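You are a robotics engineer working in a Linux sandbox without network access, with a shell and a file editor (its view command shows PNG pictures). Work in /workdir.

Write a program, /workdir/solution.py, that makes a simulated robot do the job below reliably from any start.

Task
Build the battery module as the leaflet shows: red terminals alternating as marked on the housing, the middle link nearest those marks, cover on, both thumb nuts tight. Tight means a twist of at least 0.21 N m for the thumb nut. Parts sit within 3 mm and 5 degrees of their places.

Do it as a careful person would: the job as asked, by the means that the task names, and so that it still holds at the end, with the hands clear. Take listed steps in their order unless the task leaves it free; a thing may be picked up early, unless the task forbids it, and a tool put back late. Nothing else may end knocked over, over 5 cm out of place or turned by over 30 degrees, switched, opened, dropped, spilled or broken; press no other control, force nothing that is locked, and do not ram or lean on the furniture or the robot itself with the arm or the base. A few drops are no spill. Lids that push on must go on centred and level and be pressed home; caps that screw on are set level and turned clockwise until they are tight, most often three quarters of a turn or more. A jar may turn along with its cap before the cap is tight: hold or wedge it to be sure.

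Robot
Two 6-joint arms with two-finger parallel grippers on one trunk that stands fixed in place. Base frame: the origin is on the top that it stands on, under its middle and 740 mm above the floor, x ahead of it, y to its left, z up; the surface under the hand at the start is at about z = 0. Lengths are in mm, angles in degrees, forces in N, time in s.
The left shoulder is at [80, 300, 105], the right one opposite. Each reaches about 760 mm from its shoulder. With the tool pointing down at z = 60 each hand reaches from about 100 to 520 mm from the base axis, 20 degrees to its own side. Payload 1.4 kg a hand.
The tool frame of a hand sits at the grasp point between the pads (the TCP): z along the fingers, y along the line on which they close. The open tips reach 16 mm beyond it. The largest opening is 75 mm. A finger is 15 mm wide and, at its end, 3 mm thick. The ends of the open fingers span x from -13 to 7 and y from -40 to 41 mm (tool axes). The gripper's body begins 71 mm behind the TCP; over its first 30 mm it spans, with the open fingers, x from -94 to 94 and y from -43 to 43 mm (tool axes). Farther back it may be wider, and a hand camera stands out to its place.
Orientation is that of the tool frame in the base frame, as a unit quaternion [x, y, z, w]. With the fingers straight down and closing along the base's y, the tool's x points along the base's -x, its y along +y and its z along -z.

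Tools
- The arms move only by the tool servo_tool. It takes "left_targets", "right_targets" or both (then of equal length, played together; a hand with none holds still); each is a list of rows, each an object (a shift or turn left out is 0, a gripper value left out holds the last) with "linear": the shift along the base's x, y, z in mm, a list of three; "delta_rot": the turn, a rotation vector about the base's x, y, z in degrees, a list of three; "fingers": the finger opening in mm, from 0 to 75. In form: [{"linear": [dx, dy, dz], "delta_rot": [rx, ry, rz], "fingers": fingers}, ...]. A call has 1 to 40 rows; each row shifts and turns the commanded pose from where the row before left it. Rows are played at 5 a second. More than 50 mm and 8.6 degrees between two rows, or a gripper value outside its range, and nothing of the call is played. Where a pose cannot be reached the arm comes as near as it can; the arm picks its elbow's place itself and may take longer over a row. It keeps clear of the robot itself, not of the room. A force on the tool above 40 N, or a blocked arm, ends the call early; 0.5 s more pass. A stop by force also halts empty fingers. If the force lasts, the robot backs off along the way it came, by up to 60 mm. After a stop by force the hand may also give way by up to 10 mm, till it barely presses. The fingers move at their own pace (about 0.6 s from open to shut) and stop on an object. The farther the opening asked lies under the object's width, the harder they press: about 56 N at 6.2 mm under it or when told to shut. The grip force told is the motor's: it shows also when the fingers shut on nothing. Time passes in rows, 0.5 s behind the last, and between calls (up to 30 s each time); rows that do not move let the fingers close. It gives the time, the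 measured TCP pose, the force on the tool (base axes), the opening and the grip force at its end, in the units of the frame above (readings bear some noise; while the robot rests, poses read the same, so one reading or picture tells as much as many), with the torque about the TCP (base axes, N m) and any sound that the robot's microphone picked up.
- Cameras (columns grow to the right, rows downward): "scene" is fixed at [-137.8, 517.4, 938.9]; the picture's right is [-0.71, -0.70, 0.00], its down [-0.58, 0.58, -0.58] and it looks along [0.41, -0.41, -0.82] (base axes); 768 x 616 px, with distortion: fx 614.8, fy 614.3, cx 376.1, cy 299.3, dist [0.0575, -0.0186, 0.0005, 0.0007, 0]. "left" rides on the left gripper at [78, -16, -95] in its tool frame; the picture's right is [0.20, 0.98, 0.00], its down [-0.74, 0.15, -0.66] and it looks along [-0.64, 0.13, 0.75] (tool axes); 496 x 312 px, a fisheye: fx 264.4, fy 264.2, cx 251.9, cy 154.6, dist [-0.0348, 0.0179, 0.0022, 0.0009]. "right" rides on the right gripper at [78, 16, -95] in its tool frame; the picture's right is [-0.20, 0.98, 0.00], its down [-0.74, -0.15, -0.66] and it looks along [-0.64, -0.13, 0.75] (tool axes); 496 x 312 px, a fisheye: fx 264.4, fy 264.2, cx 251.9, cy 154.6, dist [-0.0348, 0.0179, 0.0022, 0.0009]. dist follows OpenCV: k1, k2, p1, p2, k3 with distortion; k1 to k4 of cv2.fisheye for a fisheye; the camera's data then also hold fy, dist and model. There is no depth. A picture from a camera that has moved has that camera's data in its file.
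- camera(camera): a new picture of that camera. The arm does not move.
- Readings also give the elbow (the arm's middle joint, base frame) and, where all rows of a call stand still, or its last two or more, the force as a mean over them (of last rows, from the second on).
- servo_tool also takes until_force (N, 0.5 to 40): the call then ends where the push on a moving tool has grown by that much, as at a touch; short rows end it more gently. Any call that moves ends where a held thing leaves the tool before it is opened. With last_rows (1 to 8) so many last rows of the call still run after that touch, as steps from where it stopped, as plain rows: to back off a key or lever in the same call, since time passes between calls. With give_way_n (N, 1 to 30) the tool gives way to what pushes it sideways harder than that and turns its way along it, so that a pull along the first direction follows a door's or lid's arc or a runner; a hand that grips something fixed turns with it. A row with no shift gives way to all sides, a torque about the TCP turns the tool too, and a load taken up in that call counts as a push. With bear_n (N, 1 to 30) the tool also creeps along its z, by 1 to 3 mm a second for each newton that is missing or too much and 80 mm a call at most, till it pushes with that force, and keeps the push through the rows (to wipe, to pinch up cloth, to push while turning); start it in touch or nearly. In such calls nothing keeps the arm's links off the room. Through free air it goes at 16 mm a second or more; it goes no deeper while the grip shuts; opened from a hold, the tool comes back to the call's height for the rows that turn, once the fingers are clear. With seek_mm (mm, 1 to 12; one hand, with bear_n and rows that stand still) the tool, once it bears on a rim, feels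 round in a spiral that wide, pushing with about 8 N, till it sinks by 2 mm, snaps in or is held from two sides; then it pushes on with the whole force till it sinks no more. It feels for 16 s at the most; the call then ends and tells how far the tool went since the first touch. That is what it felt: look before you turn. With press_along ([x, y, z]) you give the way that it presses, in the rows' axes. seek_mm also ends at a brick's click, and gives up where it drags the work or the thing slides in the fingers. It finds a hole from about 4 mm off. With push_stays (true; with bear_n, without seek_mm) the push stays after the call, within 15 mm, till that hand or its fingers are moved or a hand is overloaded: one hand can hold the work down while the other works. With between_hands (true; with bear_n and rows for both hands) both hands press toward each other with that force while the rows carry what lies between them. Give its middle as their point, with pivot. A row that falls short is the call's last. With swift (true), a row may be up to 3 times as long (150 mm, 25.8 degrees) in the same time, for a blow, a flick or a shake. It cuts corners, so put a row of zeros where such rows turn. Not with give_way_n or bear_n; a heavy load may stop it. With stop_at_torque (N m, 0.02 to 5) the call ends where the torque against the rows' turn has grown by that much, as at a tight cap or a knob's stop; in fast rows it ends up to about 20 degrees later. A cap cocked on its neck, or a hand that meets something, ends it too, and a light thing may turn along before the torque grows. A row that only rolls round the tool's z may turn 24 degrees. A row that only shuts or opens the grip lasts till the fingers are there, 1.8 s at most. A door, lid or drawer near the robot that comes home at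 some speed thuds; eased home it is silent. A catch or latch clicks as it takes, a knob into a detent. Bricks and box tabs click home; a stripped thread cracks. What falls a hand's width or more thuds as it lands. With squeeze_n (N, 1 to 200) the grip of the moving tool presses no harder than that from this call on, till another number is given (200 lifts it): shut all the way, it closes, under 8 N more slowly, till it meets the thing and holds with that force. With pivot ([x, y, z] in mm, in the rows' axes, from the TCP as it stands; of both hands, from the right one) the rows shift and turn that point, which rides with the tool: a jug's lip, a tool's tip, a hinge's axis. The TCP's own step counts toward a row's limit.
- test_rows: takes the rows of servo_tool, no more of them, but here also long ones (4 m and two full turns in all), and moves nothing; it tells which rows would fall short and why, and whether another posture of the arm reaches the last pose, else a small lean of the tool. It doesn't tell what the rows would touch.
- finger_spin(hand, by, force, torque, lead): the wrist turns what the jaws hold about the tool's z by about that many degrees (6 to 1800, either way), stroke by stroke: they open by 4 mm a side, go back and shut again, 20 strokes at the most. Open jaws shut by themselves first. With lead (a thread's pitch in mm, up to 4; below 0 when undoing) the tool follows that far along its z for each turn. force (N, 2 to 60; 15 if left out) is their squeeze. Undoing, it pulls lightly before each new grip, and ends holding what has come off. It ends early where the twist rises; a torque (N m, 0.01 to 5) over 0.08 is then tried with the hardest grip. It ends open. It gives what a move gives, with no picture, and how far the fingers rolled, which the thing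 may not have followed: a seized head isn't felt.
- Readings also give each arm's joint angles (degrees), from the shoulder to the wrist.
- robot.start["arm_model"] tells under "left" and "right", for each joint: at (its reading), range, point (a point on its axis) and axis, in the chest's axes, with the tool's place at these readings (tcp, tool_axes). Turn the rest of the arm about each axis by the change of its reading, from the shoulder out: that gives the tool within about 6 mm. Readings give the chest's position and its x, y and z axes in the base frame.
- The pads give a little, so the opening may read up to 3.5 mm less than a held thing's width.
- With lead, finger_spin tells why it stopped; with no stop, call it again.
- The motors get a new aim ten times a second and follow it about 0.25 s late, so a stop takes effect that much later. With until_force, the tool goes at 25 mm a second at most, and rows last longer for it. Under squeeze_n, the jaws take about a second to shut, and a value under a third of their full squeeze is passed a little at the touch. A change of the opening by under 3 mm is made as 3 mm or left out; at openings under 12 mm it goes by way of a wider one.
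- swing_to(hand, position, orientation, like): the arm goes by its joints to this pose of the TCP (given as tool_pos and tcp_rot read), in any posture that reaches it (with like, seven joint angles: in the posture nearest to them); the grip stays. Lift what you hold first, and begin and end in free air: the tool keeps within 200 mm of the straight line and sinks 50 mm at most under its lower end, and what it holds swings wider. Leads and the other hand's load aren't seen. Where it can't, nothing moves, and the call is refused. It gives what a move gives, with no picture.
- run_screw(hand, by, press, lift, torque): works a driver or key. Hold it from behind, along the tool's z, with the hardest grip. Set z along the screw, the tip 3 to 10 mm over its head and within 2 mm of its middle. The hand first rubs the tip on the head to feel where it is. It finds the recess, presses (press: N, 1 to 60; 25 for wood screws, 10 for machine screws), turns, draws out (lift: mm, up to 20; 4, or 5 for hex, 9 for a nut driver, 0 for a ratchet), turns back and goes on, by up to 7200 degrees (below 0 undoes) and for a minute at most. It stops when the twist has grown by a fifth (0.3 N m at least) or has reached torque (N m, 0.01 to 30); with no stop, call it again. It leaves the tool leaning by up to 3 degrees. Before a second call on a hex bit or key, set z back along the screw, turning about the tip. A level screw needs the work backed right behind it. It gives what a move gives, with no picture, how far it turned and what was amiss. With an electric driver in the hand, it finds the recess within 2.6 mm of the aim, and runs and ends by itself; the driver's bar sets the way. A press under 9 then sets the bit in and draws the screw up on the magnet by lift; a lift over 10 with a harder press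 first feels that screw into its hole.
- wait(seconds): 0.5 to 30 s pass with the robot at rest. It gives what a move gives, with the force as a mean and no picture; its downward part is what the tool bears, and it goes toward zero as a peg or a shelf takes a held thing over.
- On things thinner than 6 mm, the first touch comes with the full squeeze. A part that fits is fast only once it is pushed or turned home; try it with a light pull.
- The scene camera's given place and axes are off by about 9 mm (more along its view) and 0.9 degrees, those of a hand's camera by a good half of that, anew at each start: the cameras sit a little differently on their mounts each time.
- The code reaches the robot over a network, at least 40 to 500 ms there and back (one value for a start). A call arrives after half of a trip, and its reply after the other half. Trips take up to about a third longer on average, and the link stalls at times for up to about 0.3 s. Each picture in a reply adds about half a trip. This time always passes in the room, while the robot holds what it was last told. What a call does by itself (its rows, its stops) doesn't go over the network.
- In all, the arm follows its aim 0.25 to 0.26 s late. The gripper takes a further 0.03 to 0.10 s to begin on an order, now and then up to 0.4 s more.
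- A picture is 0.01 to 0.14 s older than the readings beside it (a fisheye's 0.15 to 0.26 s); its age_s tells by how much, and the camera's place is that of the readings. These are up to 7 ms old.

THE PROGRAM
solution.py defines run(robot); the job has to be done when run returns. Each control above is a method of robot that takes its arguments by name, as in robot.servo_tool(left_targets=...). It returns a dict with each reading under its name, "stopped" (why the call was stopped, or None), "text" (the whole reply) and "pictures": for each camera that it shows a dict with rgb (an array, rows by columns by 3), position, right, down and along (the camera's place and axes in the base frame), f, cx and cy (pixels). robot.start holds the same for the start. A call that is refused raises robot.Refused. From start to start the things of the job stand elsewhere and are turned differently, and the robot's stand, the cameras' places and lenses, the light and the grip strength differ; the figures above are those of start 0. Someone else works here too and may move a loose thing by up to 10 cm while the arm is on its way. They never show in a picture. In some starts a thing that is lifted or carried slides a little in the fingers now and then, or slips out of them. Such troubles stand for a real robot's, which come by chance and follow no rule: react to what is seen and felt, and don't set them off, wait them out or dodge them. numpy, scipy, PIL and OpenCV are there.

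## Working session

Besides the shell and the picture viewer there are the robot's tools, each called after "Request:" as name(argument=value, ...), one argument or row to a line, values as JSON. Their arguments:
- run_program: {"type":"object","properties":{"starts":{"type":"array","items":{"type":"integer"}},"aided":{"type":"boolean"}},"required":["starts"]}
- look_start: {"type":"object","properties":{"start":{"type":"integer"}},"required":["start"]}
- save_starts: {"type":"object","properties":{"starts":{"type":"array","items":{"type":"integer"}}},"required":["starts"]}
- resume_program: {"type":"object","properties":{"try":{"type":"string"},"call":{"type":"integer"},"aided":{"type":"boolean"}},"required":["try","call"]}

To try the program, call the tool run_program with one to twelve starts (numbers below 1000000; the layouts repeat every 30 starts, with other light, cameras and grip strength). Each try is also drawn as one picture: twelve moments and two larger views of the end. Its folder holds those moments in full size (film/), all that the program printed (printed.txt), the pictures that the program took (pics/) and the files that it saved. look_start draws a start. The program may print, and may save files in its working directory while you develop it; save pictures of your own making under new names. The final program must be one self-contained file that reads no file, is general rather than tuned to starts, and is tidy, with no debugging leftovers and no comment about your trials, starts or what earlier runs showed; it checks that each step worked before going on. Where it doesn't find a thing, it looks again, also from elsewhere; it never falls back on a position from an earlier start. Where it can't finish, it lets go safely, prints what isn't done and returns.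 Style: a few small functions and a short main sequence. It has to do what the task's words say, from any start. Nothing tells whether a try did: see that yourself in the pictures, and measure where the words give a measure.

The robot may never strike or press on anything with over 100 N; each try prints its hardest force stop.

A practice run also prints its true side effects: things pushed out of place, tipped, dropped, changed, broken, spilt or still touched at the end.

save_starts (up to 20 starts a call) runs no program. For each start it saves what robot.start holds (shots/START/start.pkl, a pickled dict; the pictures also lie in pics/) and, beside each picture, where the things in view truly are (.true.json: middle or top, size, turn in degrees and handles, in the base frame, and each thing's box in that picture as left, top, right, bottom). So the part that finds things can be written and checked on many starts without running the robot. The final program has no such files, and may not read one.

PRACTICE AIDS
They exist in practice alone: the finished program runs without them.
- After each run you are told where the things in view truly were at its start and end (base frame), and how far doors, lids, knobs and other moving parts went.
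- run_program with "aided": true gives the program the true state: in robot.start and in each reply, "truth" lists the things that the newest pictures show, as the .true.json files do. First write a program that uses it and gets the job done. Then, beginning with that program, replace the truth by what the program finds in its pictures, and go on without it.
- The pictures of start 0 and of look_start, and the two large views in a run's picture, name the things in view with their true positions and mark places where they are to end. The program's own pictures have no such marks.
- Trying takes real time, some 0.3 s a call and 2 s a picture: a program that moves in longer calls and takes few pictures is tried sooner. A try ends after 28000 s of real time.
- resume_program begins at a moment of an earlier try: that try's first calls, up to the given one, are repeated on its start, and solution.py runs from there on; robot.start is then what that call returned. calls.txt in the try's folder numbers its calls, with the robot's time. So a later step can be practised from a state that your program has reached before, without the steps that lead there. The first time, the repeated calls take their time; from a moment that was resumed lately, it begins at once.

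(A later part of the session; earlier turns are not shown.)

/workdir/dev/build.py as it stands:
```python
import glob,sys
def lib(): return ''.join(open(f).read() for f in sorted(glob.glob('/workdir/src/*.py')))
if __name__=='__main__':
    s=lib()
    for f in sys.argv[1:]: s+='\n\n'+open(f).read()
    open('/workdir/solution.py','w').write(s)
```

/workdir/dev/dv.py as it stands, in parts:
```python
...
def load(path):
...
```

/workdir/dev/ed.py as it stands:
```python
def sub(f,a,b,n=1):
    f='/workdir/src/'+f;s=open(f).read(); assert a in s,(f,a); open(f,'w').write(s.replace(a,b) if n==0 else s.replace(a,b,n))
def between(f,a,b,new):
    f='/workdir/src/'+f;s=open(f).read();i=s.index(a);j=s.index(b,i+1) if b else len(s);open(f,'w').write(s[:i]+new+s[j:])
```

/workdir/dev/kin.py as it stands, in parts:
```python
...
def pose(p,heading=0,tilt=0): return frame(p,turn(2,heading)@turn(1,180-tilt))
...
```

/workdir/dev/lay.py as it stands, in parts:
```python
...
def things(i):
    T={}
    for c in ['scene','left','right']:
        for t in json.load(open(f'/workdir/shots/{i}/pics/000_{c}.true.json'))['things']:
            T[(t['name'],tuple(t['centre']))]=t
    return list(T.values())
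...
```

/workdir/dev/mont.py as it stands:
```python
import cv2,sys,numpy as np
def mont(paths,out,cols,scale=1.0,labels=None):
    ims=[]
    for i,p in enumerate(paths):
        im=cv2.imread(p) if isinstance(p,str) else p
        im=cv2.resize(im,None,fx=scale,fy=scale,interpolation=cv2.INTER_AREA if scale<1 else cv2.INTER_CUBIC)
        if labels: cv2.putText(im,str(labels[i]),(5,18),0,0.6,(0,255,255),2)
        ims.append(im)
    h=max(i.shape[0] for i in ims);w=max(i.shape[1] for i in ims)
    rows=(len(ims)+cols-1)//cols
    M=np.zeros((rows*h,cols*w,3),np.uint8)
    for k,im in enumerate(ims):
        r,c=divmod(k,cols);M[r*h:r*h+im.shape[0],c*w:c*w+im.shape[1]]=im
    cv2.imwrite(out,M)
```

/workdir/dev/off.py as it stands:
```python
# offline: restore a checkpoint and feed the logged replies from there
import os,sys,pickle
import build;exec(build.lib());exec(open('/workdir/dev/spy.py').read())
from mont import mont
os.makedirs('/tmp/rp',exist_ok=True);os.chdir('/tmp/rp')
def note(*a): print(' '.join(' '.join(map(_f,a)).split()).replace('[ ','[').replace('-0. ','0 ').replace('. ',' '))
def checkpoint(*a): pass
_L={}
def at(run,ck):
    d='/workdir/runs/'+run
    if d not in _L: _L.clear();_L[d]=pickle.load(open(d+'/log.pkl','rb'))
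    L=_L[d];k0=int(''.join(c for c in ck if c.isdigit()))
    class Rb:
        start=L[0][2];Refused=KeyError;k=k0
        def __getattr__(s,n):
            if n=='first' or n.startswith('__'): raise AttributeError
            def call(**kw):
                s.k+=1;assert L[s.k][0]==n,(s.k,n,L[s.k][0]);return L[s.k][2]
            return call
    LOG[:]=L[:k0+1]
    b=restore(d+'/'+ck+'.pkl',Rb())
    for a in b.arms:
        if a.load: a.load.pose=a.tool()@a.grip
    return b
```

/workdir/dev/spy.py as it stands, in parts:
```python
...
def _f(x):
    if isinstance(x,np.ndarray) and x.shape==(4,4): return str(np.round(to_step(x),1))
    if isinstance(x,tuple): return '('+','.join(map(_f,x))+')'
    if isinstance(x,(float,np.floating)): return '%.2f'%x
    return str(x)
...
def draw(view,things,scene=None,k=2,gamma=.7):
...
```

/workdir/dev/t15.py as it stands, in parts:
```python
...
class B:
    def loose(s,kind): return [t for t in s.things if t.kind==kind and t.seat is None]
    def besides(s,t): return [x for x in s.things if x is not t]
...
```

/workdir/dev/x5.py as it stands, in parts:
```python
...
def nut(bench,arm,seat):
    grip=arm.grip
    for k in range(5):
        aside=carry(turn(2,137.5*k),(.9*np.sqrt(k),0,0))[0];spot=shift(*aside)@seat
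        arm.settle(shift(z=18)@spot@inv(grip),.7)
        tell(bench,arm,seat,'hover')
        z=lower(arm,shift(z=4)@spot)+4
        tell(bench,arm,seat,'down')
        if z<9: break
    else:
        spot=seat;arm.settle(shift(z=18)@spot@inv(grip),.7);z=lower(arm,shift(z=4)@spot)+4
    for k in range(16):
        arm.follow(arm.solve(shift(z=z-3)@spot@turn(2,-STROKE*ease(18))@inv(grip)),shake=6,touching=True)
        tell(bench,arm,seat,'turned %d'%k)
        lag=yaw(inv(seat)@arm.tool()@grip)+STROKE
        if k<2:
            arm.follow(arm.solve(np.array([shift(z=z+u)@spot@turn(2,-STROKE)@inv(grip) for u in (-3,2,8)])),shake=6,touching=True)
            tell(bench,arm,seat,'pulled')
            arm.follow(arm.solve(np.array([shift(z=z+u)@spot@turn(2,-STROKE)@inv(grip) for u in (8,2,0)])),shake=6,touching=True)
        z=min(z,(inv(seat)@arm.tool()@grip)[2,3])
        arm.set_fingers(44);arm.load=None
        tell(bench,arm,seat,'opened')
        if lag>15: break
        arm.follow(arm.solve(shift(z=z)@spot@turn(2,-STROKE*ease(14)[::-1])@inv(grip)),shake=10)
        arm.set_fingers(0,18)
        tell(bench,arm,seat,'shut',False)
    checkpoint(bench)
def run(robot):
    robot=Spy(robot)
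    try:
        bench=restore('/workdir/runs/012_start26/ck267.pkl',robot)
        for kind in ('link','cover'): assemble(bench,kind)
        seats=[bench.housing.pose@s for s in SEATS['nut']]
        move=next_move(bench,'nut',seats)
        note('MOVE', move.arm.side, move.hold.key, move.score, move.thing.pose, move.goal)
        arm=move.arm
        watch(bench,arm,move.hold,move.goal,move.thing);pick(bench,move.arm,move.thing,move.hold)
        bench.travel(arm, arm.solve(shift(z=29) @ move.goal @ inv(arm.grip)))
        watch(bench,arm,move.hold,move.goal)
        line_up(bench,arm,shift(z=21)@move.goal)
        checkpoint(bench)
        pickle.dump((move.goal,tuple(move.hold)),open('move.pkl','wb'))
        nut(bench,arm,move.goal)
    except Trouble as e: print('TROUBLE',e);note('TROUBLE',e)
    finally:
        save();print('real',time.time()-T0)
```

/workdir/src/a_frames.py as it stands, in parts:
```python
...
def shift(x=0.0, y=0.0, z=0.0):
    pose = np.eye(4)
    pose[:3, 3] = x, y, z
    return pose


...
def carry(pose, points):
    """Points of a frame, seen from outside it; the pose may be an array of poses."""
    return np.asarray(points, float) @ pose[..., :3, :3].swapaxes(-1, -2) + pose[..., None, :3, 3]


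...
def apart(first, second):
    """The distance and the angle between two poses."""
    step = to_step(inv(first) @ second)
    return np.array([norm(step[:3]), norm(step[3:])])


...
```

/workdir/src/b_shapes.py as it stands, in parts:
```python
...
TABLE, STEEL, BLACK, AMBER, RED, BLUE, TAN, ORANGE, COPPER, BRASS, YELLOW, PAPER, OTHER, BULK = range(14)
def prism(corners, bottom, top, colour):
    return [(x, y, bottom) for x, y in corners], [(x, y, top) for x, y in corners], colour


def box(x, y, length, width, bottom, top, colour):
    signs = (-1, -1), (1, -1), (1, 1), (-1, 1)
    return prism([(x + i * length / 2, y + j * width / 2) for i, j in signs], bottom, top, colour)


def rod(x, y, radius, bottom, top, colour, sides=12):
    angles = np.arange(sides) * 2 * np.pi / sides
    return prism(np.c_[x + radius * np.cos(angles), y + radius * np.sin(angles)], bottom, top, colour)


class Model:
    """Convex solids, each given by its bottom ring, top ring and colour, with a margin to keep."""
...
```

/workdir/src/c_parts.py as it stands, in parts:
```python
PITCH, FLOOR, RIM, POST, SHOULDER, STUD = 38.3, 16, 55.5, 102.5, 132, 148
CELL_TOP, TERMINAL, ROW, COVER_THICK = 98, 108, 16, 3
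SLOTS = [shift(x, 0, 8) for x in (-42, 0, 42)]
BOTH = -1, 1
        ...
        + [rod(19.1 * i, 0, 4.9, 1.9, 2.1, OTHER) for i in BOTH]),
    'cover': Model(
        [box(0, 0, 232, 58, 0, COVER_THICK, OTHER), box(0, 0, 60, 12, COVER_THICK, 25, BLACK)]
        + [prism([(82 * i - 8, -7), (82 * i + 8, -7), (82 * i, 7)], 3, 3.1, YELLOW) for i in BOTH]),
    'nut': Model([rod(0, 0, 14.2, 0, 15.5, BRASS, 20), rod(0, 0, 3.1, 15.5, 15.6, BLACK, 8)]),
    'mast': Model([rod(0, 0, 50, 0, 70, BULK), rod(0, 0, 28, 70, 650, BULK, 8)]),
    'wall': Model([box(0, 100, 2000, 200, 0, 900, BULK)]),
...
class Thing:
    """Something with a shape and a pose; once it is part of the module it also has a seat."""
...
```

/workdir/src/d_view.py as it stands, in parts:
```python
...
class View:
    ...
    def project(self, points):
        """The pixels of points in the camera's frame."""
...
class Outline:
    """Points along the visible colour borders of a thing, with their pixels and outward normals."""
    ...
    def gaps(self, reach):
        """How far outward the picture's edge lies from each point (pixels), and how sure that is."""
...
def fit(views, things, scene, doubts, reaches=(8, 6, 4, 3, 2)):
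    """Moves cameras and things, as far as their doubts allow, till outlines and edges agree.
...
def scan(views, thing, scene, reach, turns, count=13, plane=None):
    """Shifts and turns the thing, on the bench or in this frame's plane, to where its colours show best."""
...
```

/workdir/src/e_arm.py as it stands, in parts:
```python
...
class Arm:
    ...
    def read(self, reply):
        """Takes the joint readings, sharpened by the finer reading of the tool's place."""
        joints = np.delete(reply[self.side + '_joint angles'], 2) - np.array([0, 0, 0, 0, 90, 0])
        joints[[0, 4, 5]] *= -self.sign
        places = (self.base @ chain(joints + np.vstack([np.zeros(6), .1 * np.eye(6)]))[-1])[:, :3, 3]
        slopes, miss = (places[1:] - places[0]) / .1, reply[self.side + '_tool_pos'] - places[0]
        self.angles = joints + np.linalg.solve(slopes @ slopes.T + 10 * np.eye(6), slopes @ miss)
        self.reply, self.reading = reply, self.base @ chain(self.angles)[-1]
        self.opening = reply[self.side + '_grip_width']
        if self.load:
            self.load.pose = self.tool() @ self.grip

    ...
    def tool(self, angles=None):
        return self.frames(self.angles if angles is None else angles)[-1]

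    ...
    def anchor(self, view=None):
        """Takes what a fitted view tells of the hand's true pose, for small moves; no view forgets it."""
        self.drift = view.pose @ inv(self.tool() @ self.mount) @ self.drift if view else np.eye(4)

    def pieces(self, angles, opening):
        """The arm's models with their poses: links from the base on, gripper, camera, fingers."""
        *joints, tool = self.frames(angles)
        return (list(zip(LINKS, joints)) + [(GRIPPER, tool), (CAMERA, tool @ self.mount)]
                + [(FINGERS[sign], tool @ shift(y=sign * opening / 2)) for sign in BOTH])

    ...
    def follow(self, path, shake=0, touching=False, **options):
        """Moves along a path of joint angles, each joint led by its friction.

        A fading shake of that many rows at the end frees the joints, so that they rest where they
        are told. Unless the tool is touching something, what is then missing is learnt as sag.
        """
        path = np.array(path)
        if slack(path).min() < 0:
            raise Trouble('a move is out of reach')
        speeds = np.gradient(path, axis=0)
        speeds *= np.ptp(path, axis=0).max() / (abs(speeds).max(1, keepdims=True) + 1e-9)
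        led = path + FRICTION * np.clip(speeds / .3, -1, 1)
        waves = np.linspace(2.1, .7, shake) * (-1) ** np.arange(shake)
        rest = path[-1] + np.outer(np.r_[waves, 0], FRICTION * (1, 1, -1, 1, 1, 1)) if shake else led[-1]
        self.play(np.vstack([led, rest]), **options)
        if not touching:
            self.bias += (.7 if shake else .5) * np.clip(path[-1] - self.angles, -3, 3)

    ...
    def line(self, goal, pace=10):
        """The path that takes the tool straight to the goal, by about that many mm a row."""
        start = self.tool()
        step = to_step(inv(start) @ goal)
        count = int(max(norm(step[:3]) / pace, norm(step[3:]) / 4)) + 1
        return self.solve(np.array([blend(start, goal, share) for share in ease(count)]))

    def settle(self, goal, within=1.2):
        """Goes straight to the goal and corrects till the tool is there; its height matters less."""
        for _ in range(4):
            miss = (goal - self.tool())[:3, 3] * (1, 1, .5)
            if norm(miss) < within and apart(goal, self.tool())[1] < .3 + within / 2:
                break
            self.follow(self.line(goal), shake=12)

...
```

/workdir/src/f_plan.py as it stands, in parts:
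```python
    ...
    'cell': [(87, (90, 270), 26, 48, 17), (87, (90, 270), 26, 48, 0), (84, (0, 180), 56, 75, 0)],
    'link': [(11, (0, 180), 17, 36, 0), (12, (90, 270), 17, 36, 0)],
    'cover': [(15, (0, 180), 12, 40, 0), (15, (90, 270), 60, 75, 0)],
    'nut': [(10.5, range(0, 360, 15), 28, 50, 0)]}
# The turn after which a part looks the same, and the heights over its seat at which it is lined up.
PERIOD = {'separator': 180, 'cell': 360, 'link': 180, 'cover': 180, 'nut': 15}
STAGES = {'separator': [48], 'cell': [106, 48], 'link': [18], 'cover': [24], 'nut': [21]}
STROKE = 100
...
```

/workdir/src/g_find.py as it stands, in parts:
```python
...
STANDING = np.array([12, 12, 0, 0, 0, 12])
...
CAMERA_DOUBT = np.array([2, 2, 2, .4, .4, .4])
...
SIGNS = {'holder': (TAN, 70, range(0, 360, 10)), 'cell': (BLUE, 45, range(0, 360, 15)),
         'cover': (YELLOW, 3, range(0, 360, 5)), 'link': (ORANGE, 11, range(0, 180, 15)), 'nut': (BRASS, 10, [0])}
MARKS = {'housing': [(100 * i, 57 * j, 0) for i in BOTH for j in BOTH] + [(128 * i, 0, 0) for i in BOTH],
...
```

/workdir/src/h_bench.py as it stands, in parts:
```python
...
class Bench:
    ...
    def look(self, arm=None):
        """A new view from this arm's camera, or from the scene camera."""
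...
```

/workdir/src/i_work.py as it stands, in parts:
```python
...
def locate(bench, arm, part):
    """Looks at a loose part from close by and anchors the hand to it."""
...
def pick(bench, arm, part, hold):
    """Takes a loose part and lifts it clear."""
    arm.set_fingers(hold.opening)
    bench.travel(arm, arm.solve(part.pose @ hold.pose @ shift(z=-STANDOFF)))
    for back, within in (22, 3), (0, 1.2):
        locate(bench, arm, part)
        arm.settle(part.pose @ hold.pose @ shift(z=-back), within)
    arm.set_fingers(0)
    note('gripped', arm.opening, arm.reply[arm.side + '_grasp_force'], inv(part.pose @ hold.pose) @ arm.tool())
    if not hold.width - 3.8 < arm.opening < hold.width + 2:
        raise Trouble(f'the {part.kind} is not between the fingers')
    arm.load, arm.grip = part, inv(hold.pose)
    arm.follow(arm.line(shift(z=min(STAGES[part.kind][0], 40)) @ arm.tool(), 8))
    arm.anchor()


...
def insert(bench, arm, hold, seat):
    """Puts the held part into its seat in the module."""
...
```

```bash
cd /workdir/runs/015_start26; python3 -c "
import sys,cv2;sys.path.insert(0,'/workdir/dev')
from mont import mont
mont(['v076_loc.jpg','v078_loc.jpg','v054_loc.jpg',cv2.imread('v063_mea.jpg')[:624],cv2.imread('v063_mea.jpg')[624:],cv2.imread('v072_mea.jpg')[624:]],'/workdir/dev/a.png',2,.75)"; cd /workdir/dev; python3 - <<'E'
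import pickle
L=pickle.load(open('/workdir/runs/015_start26/log.pkl','rb'))
for k in range(74,len(L)):
    n,kw,r=L[k]
    print(k,n,r.get('right_tool_pos'),r.get('right_contact_force'),r.get('right_grip_width'),r.get('right_joint angles'))
E
```

```text
74 servo_tool [518.1, -87.1, 250.0] [-9.0, -1.1, -6.2] 50.0 [9.9, 40.8, 0.0, 35.4, 80.2, 55.4, 86.4]
75 servo_tool [191.6, -161.5, 77.6] [4.4, 1.3, 2.7] 50.0 [41.5, -26.4, 0.0, 135.2, 55.3, 73.9, -44.9]
76 camera None None None None
77 servo_tool [194.8, -145.6, 38.3] [-0.5, 0.2, -0.2] 50.0 [44.4, -20.4, 0.0, 140.8, 44.2, 73.8, -45.5]
78 camera None None None None
79 servo_tool [192.9, -137.8, 20.2] [-1.8, -2.2, 8.4] 49.9 [47.2, -15.5, 0.0, 141.6, 40.6, 74.7, -46.8]
80 servo_tool [193.1, -137.9, 19.9] [-4.6, -3.8, 15.3] 49.8 [47.2, -15.5, 0.0, 141.7, 40.5, 74.8, -47.3]
81 servo_tool [192.0, -137.5, 19.0] [-5.5, -7.7, 18.6] 49.6 [47.4, -15.4, 0.0, 141.9, 40.3, 74.7, -47.4]
82 servo_tool [191.7, -137.9, 17.3] [-7.2, -11.2, 23.4] 49.5 [47.4, -15.5, 0.0, 142.3, 39.8, 74.6, -47.5]
83 servo_tool [196.4, -134.2, 20.2] [0.0, -0.1, 1.8] 35.2 [47.2, -15.7, 0.0, 141.9, 39.2, 74.6, -48.3]
```

View /workdir/dev/a.png

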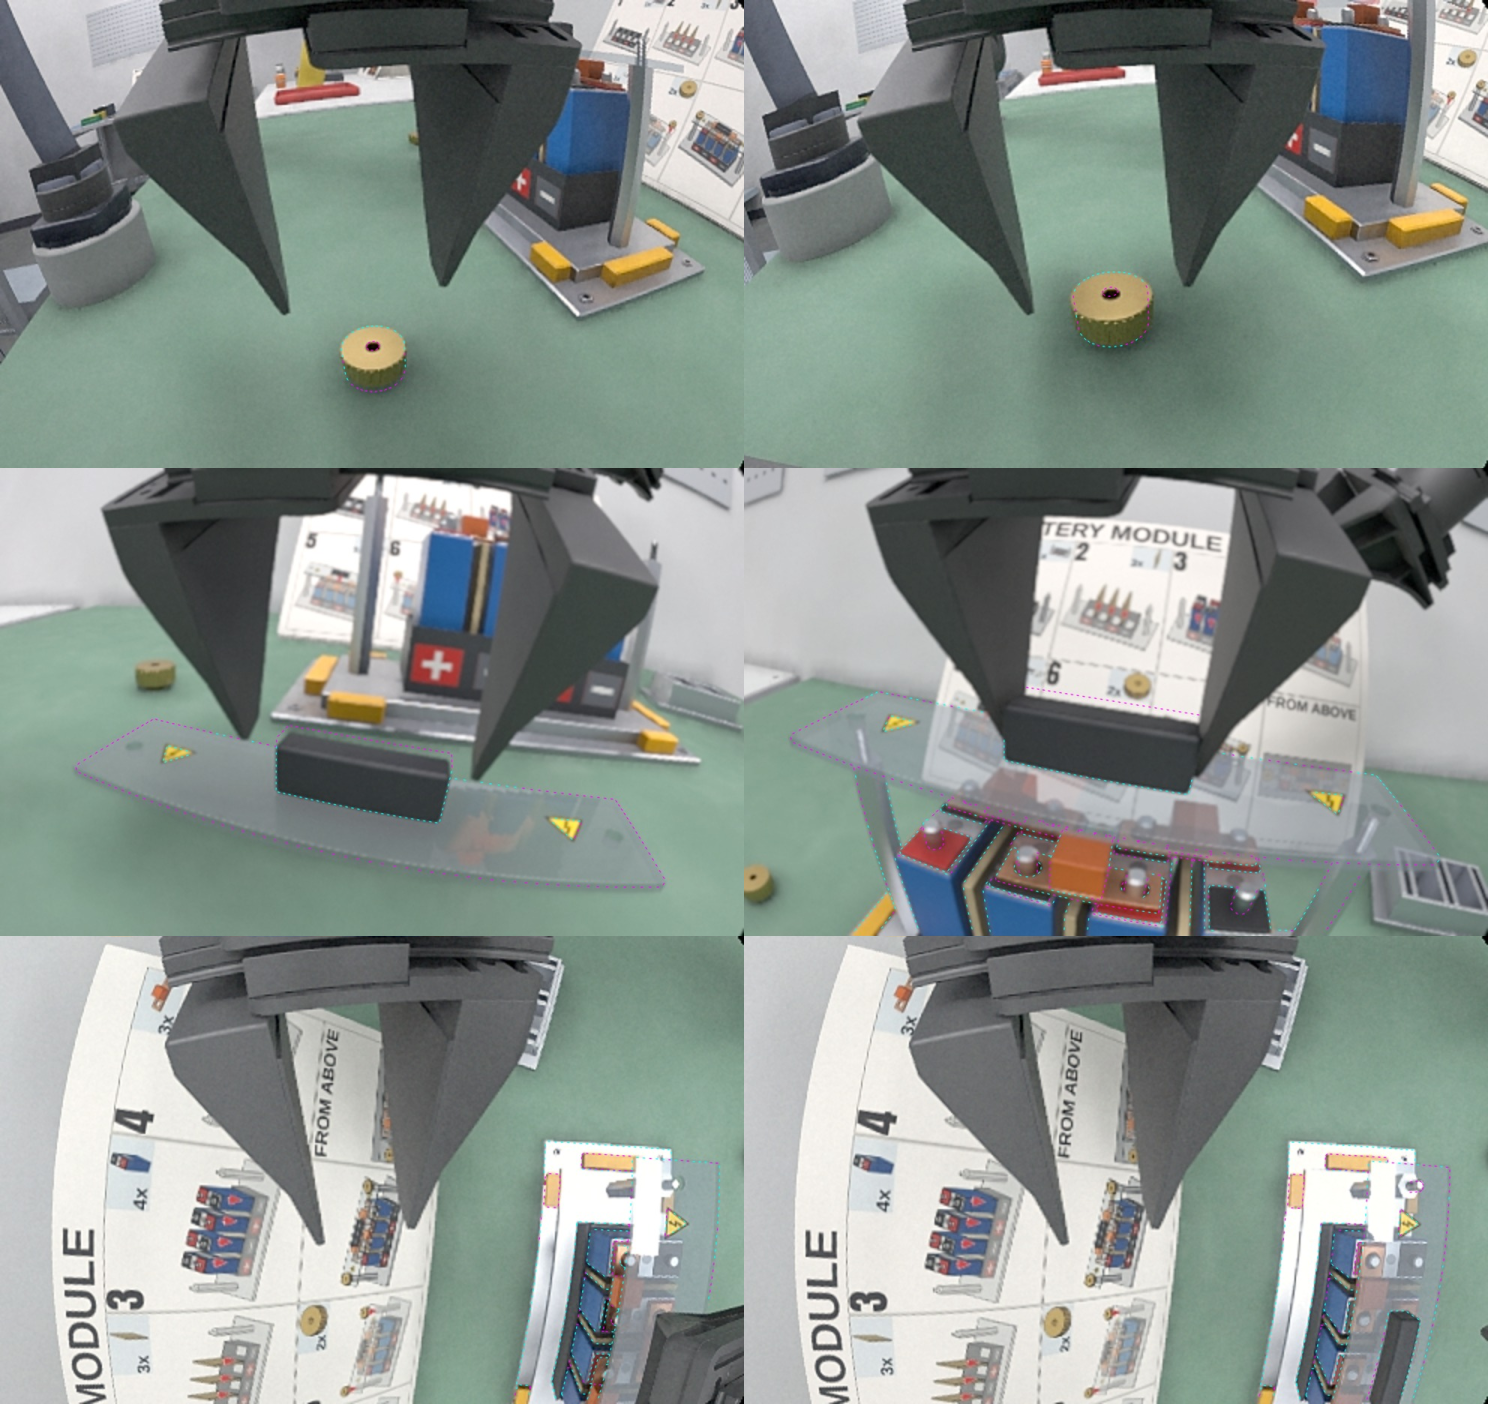

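```bash
cd /workdir/dev; cat > t27.py <<'E'
exec(open('off.py').read())
b=at('015_start26','loc75');arm=b.arms[1];L=_L['/workdir/runs/015_start26']
nut=min(b.loose('nut'),key=lambda t:t.pose[1,3])
ims=[]
def show(name,views,things,scene):
    v=views[0];k=8
    a=draw(v,things,scene,k=k,gamma=.6);raw=draw(v,[],scene,k=k,gamma=.6)
    u=v.project(carry(inv(v.pose)@things[0].pose,(0,0,8))[0]);u=(v.size-1-u)*k
    x,y=int(u[0]),int(u[1])
    ims.extend([raw[y-250:y+250,x-300:x+300],a[y-250:y+250,x-300:x+300]])
def tips():
    return min(carry(p,m.skin)[:,2].min() for m,p in arm.pieces(arm.angles,arm.opening)[-2:])
locate(b,arm,nut);arm.read(L[77][2]);b.robot.k=77;locate(b,arm,nut)
arm.read(L[79][2]);print('tips anchored',tips());arm.anchor();print('tips calib',tips())
mont(ims,'/workdir/dev/a.png',2)
E
python3 t27.py
```

```text
locate nut (25.57,43) [1 4.2 0 0 0 3.3] [0.1 1.4 -0.8 -0.2 0 0 ]
locate nut (24.84,50) [1.6 8.5 0 0 0 5.5] [0.2 2.9 -1.6 -0.4 0 0 ]
tips anchored 6.885194803948018
tips calib 0.7040119394274598
```

View /workdir/dev/a.png

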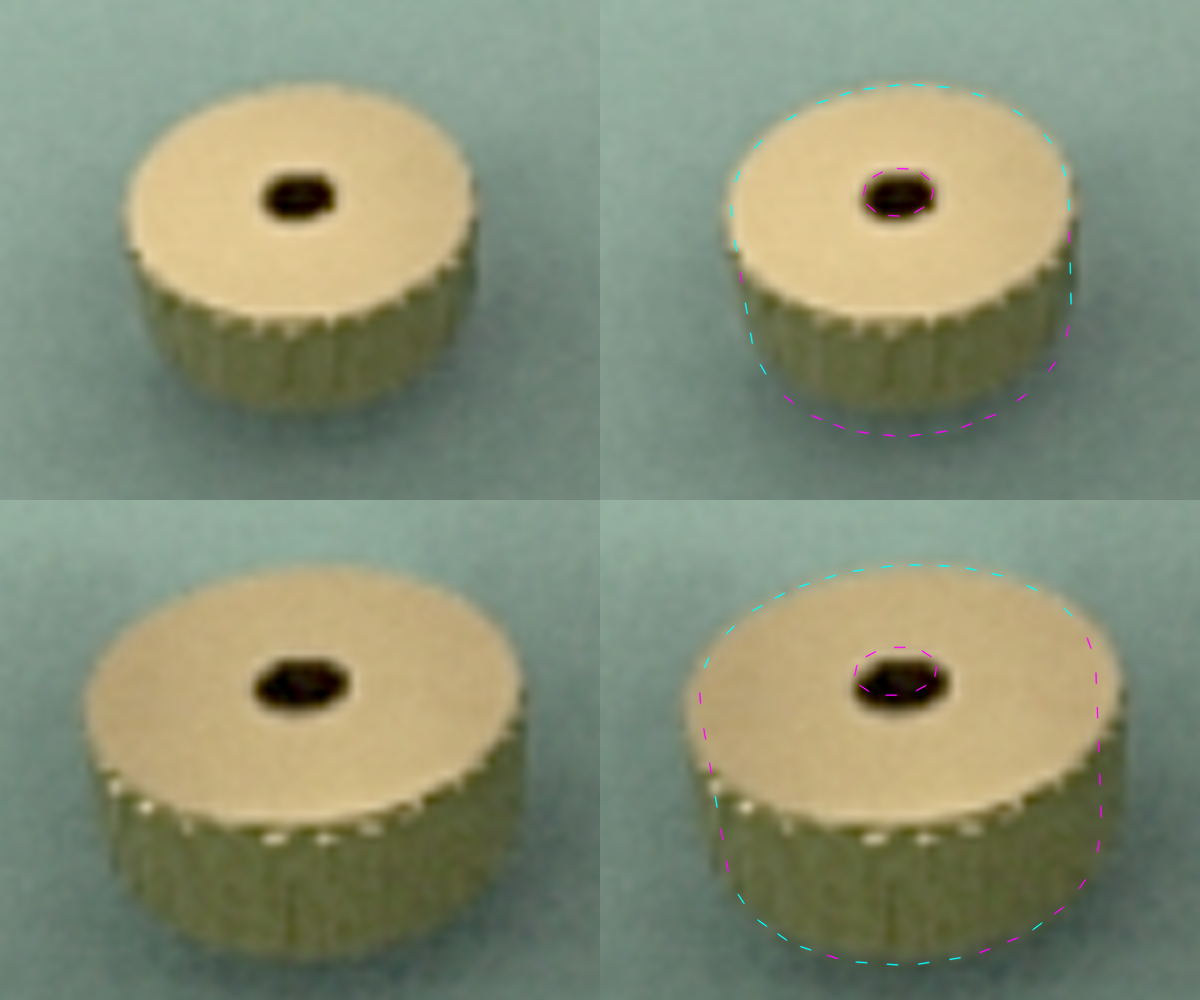

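```bash
cd /workdir/dev; cat > t28.py <<'E'
exec(open('off.py').read())
from scipy.optimize import minimize
def grab(run,ck,kind,two=False):
    b=at(run,ck);L=_L['/workdir/runs/'+run];k=b.robot.k
    arm=[a for a in b.arms if a.side==L[k+1][1]['camera']][0]
    for a in b.arms:
        if not two: a.anchor()
    vs=[b.look(arm)]+([b.look(arm.other)] if two else [])
    part=arm.load or min([t for t in b.things if t.kind==kind],key=lambda t:apart(t.pose,arm.tool())[0])
    return vs,part,b.besides(part),two
def cost(data,model,pics=None):
    tot=0;n=0
    for vs,part,others,free in data:
        t=Thing(part.kind,part.pose,model);vs=[copy.copy(v) for v in vs]
        if not free: scan(vs,t,others,12,[0],13)
        d={t:np.array([5,5,5,3,3,3.]) if free else STANDING,**dict.fromkeys(vs,CAMERA_DOUBT)}
        v0=vs[0].pose
        r=fit(vs,[t],others+[t],d,(6,4,3,2,2))
        for v in vs:
            g,w=Outline(v,t,others+[t]).gaps(3)
            tot+=(w*np.exp(-g**2)).sum();n+=len(g)
            if pics is not None:
                pics.append(draw(v,[t],others+[t],k=3))
        if pics is not None: print(r.values(),_f(inv(v0)@vs[0].pose))
    return tot/n
nuts=[grab('015_start26','loc75','nut'),grab('015_start26','loc77','nut')]
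for r in (13.7,14,14.3):
    print(r,[round(cost(nuts,Model([rod(0,0,r,lo,16,BRASS,20),rod(0,0,6,0,lo,BULK),rod(0,0,3.1,16,16.1,BLACK,8)])),2) for lo in (3,3.5,4,4.5,5,5.5,6)])
cov=[grab('015_start26','loc51','cover'),grab('015_start26','loc53','cover'),grab('015_start26','mea61','cover',True),grab('015_start26','mea70','cover',True)]
def cover(L=232,W=58,th=3,hl=60,hw=12,ht=25,tx=82,ts=8,ta=-7,tb=7,hx=102.5,hr=4.5):
    return Model([box(0,0,L,W,0,th,OTHER),box(0,0,hl,hw,th,ht,BLACK)]+[prism([(tx*i-ts,ta),(tx*i+ts,ta),(tx*i,tb)],th,th+.1,YELLOW) for i in BOTH])
p=dict(L=232,W=58,th=3,hl=60,hw=12,ht=22,tx=82,ts=8,ta=-7,tb=7)
best=cost(cov,cover(**p));print(best)
for step in (1.5,.7):
  for k in p:
    for s in (-step,step):
        while True:
            q={**p,k:p[k]+s};c=cost(cov,cover(**q))
            if c>best+.002: p,best=q,c
            else: break
  print(p,best)
pics=[];cost(cov,cover(**p),pics)
mont([pics[1][350:850],pics[2][350:850]],'/workdir/dev/a.png',1)
E
timeout 570 python3 t28.py
```

```text
13.7 [np.float64(0.53), np.float64(0.56), np.float64(0.59), np.float64(0.61), np.float64(0.63), np.float64(0.63), np.float64(0.62)]
14 [np.float64(0.54), np.float64(0.57), np.float64(0.61), np.float64(0.63), np.float64(0.63), np.float64(0.64), np.float64(0.62)]
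14.3 [np.float64(0.56), np.float64(0.6), np.float64(0.62), np.float64(0.63), np.float64(0.64), np.float64(0.64), np.float64(0.63)]
0.4326775477308666
{'L': 235.0, 'W': 55.0, 'th': 3, 'hl': 60, 'hw': 13.5, 'ht': 22, 'tx': 82, 'ts': 8, 'ta': -7, 'tb': 7} 0.5783801312971993
{'L': 235.0, 'W': 55.0, 'th': 3, 'hl': 60, 'hw': 12.8, 'ht': 22, 'tx': 82, 'ts': 7.3, 'ta': -7, 'tb': 7} 0.5914390878267323
dict_values([(np.float64(131.7819430887699), 211)]) [ 0.2 -2.   0.8  0.3 -0.1 -0.4]
dict_values([(np.float64(156.00658858716488), 230)]) [ 0.2 -2.6  1.   0.3 -0.1 -0.4]
dict_values([(np.float64(147.33188664615153), 216), (np.float64(36.84201242029667), 81)]) [ 1.1 -0.4 -0.7 -0.  -0.   0. ]
dict_values([(np.float64(140.44176630377768), 211), (np.float64(86.5518848657608), 131)]) [ 0.3 -0.7 -0.9  0.   0.2  0. ]
```

View /workdir/dev/a.png

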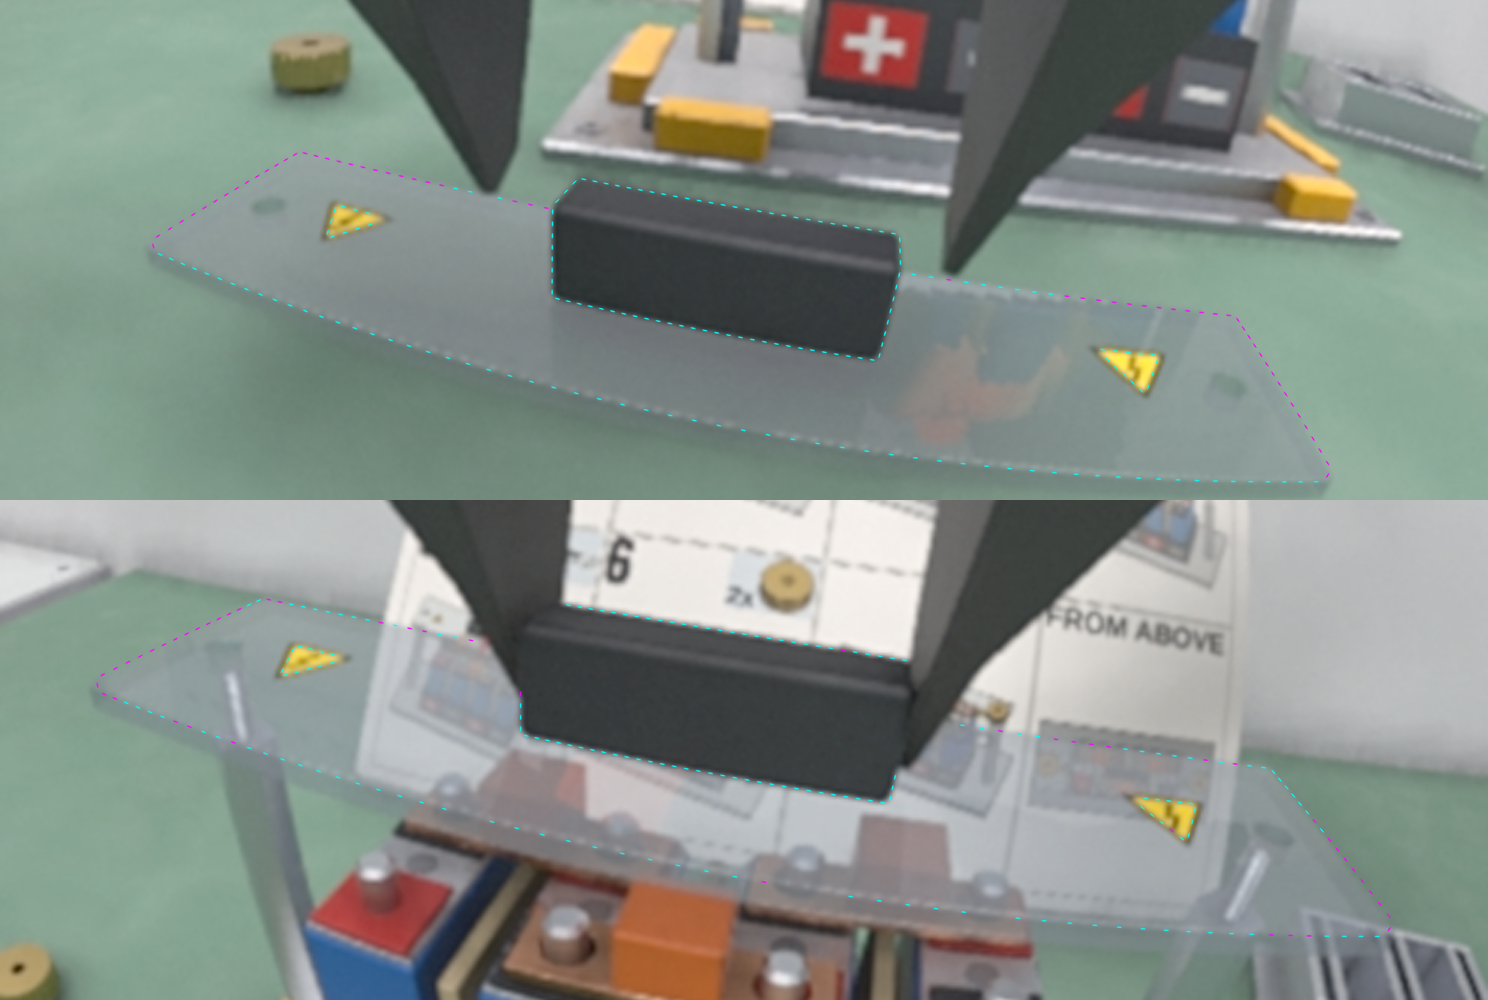

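```bash
cd /workdir/dev; python3 - <<'E'
s=open('t28.py').read()
i=s.index('nuts=[');j=s.index('cov=[')
s=s[:i]+s[j:]
s=s.replace("p=dict(L=232,W=58,th=3,hl=60,hw=12,ht=22,tx=82,ts=8,ta=-7,tb=7)","p=dict(th=5,hl=60,hw=12,ht=25,tx=82,ts=7.3,ta=-7,tb=7)").replace("(1.5,.7)","(1,.5)")
open('t29.py','w').write(s)
E
timeout 570 python3 t29.py
```

```text
0.44390384129530686
{'th': 6, 'hl': 60, 'hw': 13, 'ht': 25, 'tx': 82, 'ts': 7.3, 'ta': -7, 'tb': 6} 0.5107083891227343
{'th': 6, 'hl': 60, 'hw': 13, 'ht': 25, 'tx': 82, 'ts': 7.3, 'ta': -7, 'tb': 6} 0.5107083891227343
dict_values([(np.float64(105.5059963464737), 213)]) [ 0.1 -0.2  0.1  0.  -0.1 -0.4]
dict_values([(np.float64(130.22354675233362), 231)]) [ 0.1 -0.6  0.2 -0.  -0.1 -0.4]
dict_values([(np.float64(140.2127829760313), 226), (np.float64(44.14327915906906), 81)]) [ 1.   0.4 -0.8 -0.1 -0.   0. ]
dict_values([(np.float64(133.7041626125574), 212), (np.float64(74.30573399662973), 131)]) [ 0.1  0.1 -0.9 -0.1  0.   0. ]
```

View /workdir/dev/a.png

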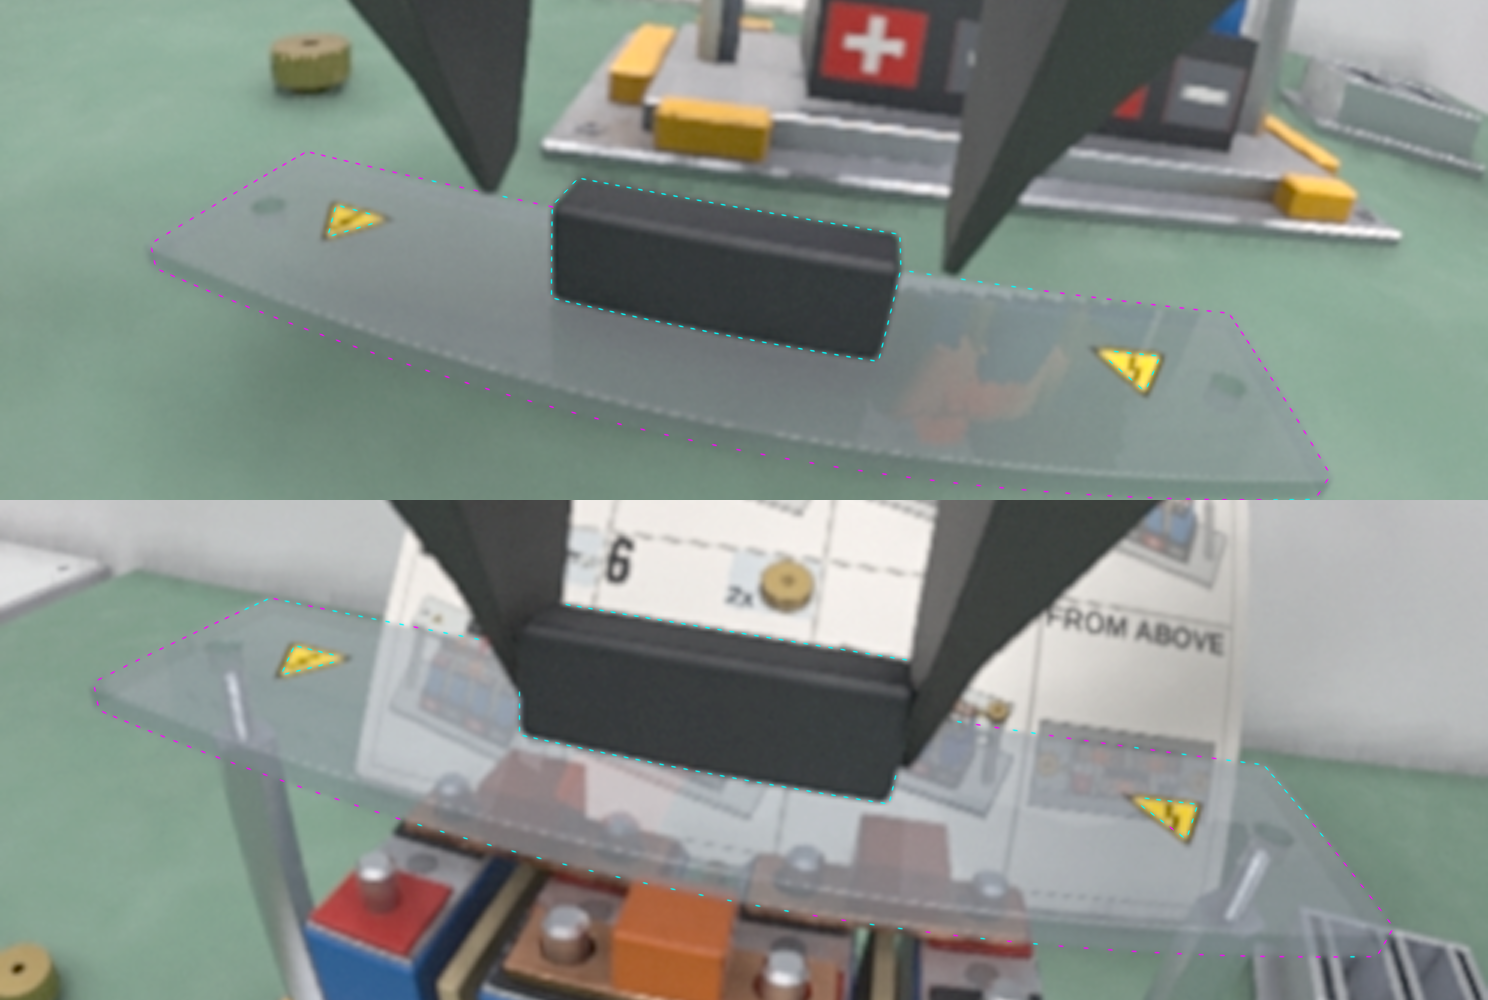

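```bash
cd /workdir/dev; cat > e1.py <<'E'
from ed import *
sub('c_parts.py',"102.5, 132, 148","102.5, 132.5, 148")
sub('c_parts.py',"98, 108, 16, 3","98, 108, 16, 5")
between('c_parts.py',"    'cover': Model(","    'mast'","""    'cover': Model(
        [box(0, 0, 232, 58, 4.5, COVER_THICK, OTHER), box(0, 0, 60, 12.4, COVER_THICK, 25, BLACK)]
        + [prism([(82 * i - 7.3, -7), (82 * i + 7.3, -7), (82 * i, 6.5)], 5, 5.1, YELLOW) for i in BOTH]),
    'nut': Model([rod(0, 0, 14.1, 5, 16, BRASS, 20), rod(0, 0, 6, 0, 5, BULK, 8), rod(0, 0, 3.1, 16, 16.1, BLACK, 8)]),
""")
sub('g_find.py',"(YELLOW, 3,","(YELLOW, 5,")
sub('g_find.py',"(BRASS, 10,","(BRASS, 12,")
sub('f_plan.py',"[(11, (0, 180), 17, 36, 0), (12, (90, 270), 17, 36, 0)]","[(13, (0, 180), 17, 36, 0), (14, (90, 270), 17, 36, 0)]")
sub('f_plan.py',"[(15, (0, 180), 12, 40, 0), (15, (90, 270), 60, 75, 0)]","[(18, (0, 180), 12, 40, 0), (18, (90, 270), 60, 75, 0)]")
sub('f_plan.py',"[(10.5, range","[(13.5, range")
sub('f_plan.py',"'nut': [21]","'nut': [19]")
sub('e_arm.py',"        if not touching:\n","        if not touching and norm(self.force) < 9:\n")
sub('e_arm.py',"        self.opening = reply[self.side + '_grip_width']\n","        self.opening, self.force = reply[self.side + '_grip_width'], np.array(reply[self.side + '_contact_force'])\n")
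sub('i_work.py',"""    for back, within in (22, 3), (0, 1.2):
        locate(bench, arm, part)
        arm.settle(part.pose @ hold.pose @ shift(z=-back), within)
""","""    for back, within in (24, 3), (7, 1.5):
        locate(bench, arm, part)
        arm.settle(part.pose @ hold.pose @ shift(z=-back), within)
    arm.follow(arm.line(part.pose @ hold.pose, 4), shake=8, touching=True)
""")
E
python3 e1.py; sed -i 's/shift(z=18)/shift(z=16)/g; s/shift(z=4)@spot)+4/shift(z=2)@spot)+2/g; s/if z<9: break/if z<7: break/; s/shift(z=21)@move/shift(z=19)@move/' x5.py; python3 build.py spy.py x5.py
```

```text
(no output)
```

Request:
resume_program(
  try="012_start26",
  call=267,
  aided=true,
)

```text
start 26: the program ran to its end; ended at 1256 s after 194 calls; force stops 0; side effects: mod nut1 is still touched; picture: runs/016_start26/film.png
truly, at the start (base frame, mm): small cell middle [416.0, 249.0, 54.0], turned -88.0 degrees; small cell middle [98.0, 23.0, 54.0], turned 179.0 degrees; small cell middle [98.0, 163.0, 54.0], turned 160.0 degrees; small cell middle [600.0, 291.0, 54.0], turned -2.0 degrees; cell separator middle [475.0, -240.0, 55.0], turned -108.0 degrees; cell link middle [186.0, -79.0, 9.0], turned 178.0 degrees; cell separator middle [462.0, -280.0, 55.0], turned -108.0 degrees; cell link middle [293.0, -206.0, 9.0], turned 100.0 degrees; cell separator middle [449.0, -319.0, 55.0], turned -108.0 degrees; cell link middle [316.0, -281.0, 9.0], turned 123.0 degrees; module cover middle [239.0, 93.0, 13.0], turned 83.0 degrees; thumb nut middle [341.0, 237.0, 8.0], turned -8.0 degrees; thumb nut middle [197.0, -141.0, 8.0], turned -8.0 degrees; slotted holder middle [462.0, -280.0, 17.0], turned -108.0 degrees; module housing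 middle [373.0, 0.0, 77.0], turned -90.0 degrees; leaflet middle [631.0, -7.0, 133.0], turned -91.0 degrees
truly, at the end (base frame, mm): small cell middle [373.0, -19.0, 70.0], turned -90.0 degrees; small cell middle [373.0, -57.0, 70.0], turned 90.0 degrees; small cell middle [373.0, 19.0, 70.0], turned 90.0 degrees; small cell middle [374.0, 57.0, 70.0], turned -90.0 degrees; cell separator middle [374.0, 38.0, 63.0], turned -90.0 degrees; cell link middle [389.0, -37.0, 123.0], turned -90.0 degrees; cell separator middle [373.0, -38.0, 63.0], turned -90.0 degrees; cell link middle [390.0, 39.0, 123.0], turned 89.0 degrees; cell separator middle [373.0, 0.0, 63.0], turned -90.0 degrees; cell link middle [358.0, -1.0, 123.0], turned -89.0 degrees; module cover middle [374.0, 0.0, 145.0], turned 90.0 degrees; thumb nut middle [341.0, 237.0, 8.0], turned -8.0 degrees; thumb nut middle [373.0, -103.0, 147.0], turned -150.0 degrees; module housing middle [373.0, 0.0, 77.0], turned -90.0 degrees; slotted holder middle [462.0, -280.0, 17.0], turned -108.0 degrees; leaflet middle [631.0, -7.0, 133.0], turned -91.0 degrees
real 563.6256561279297
```

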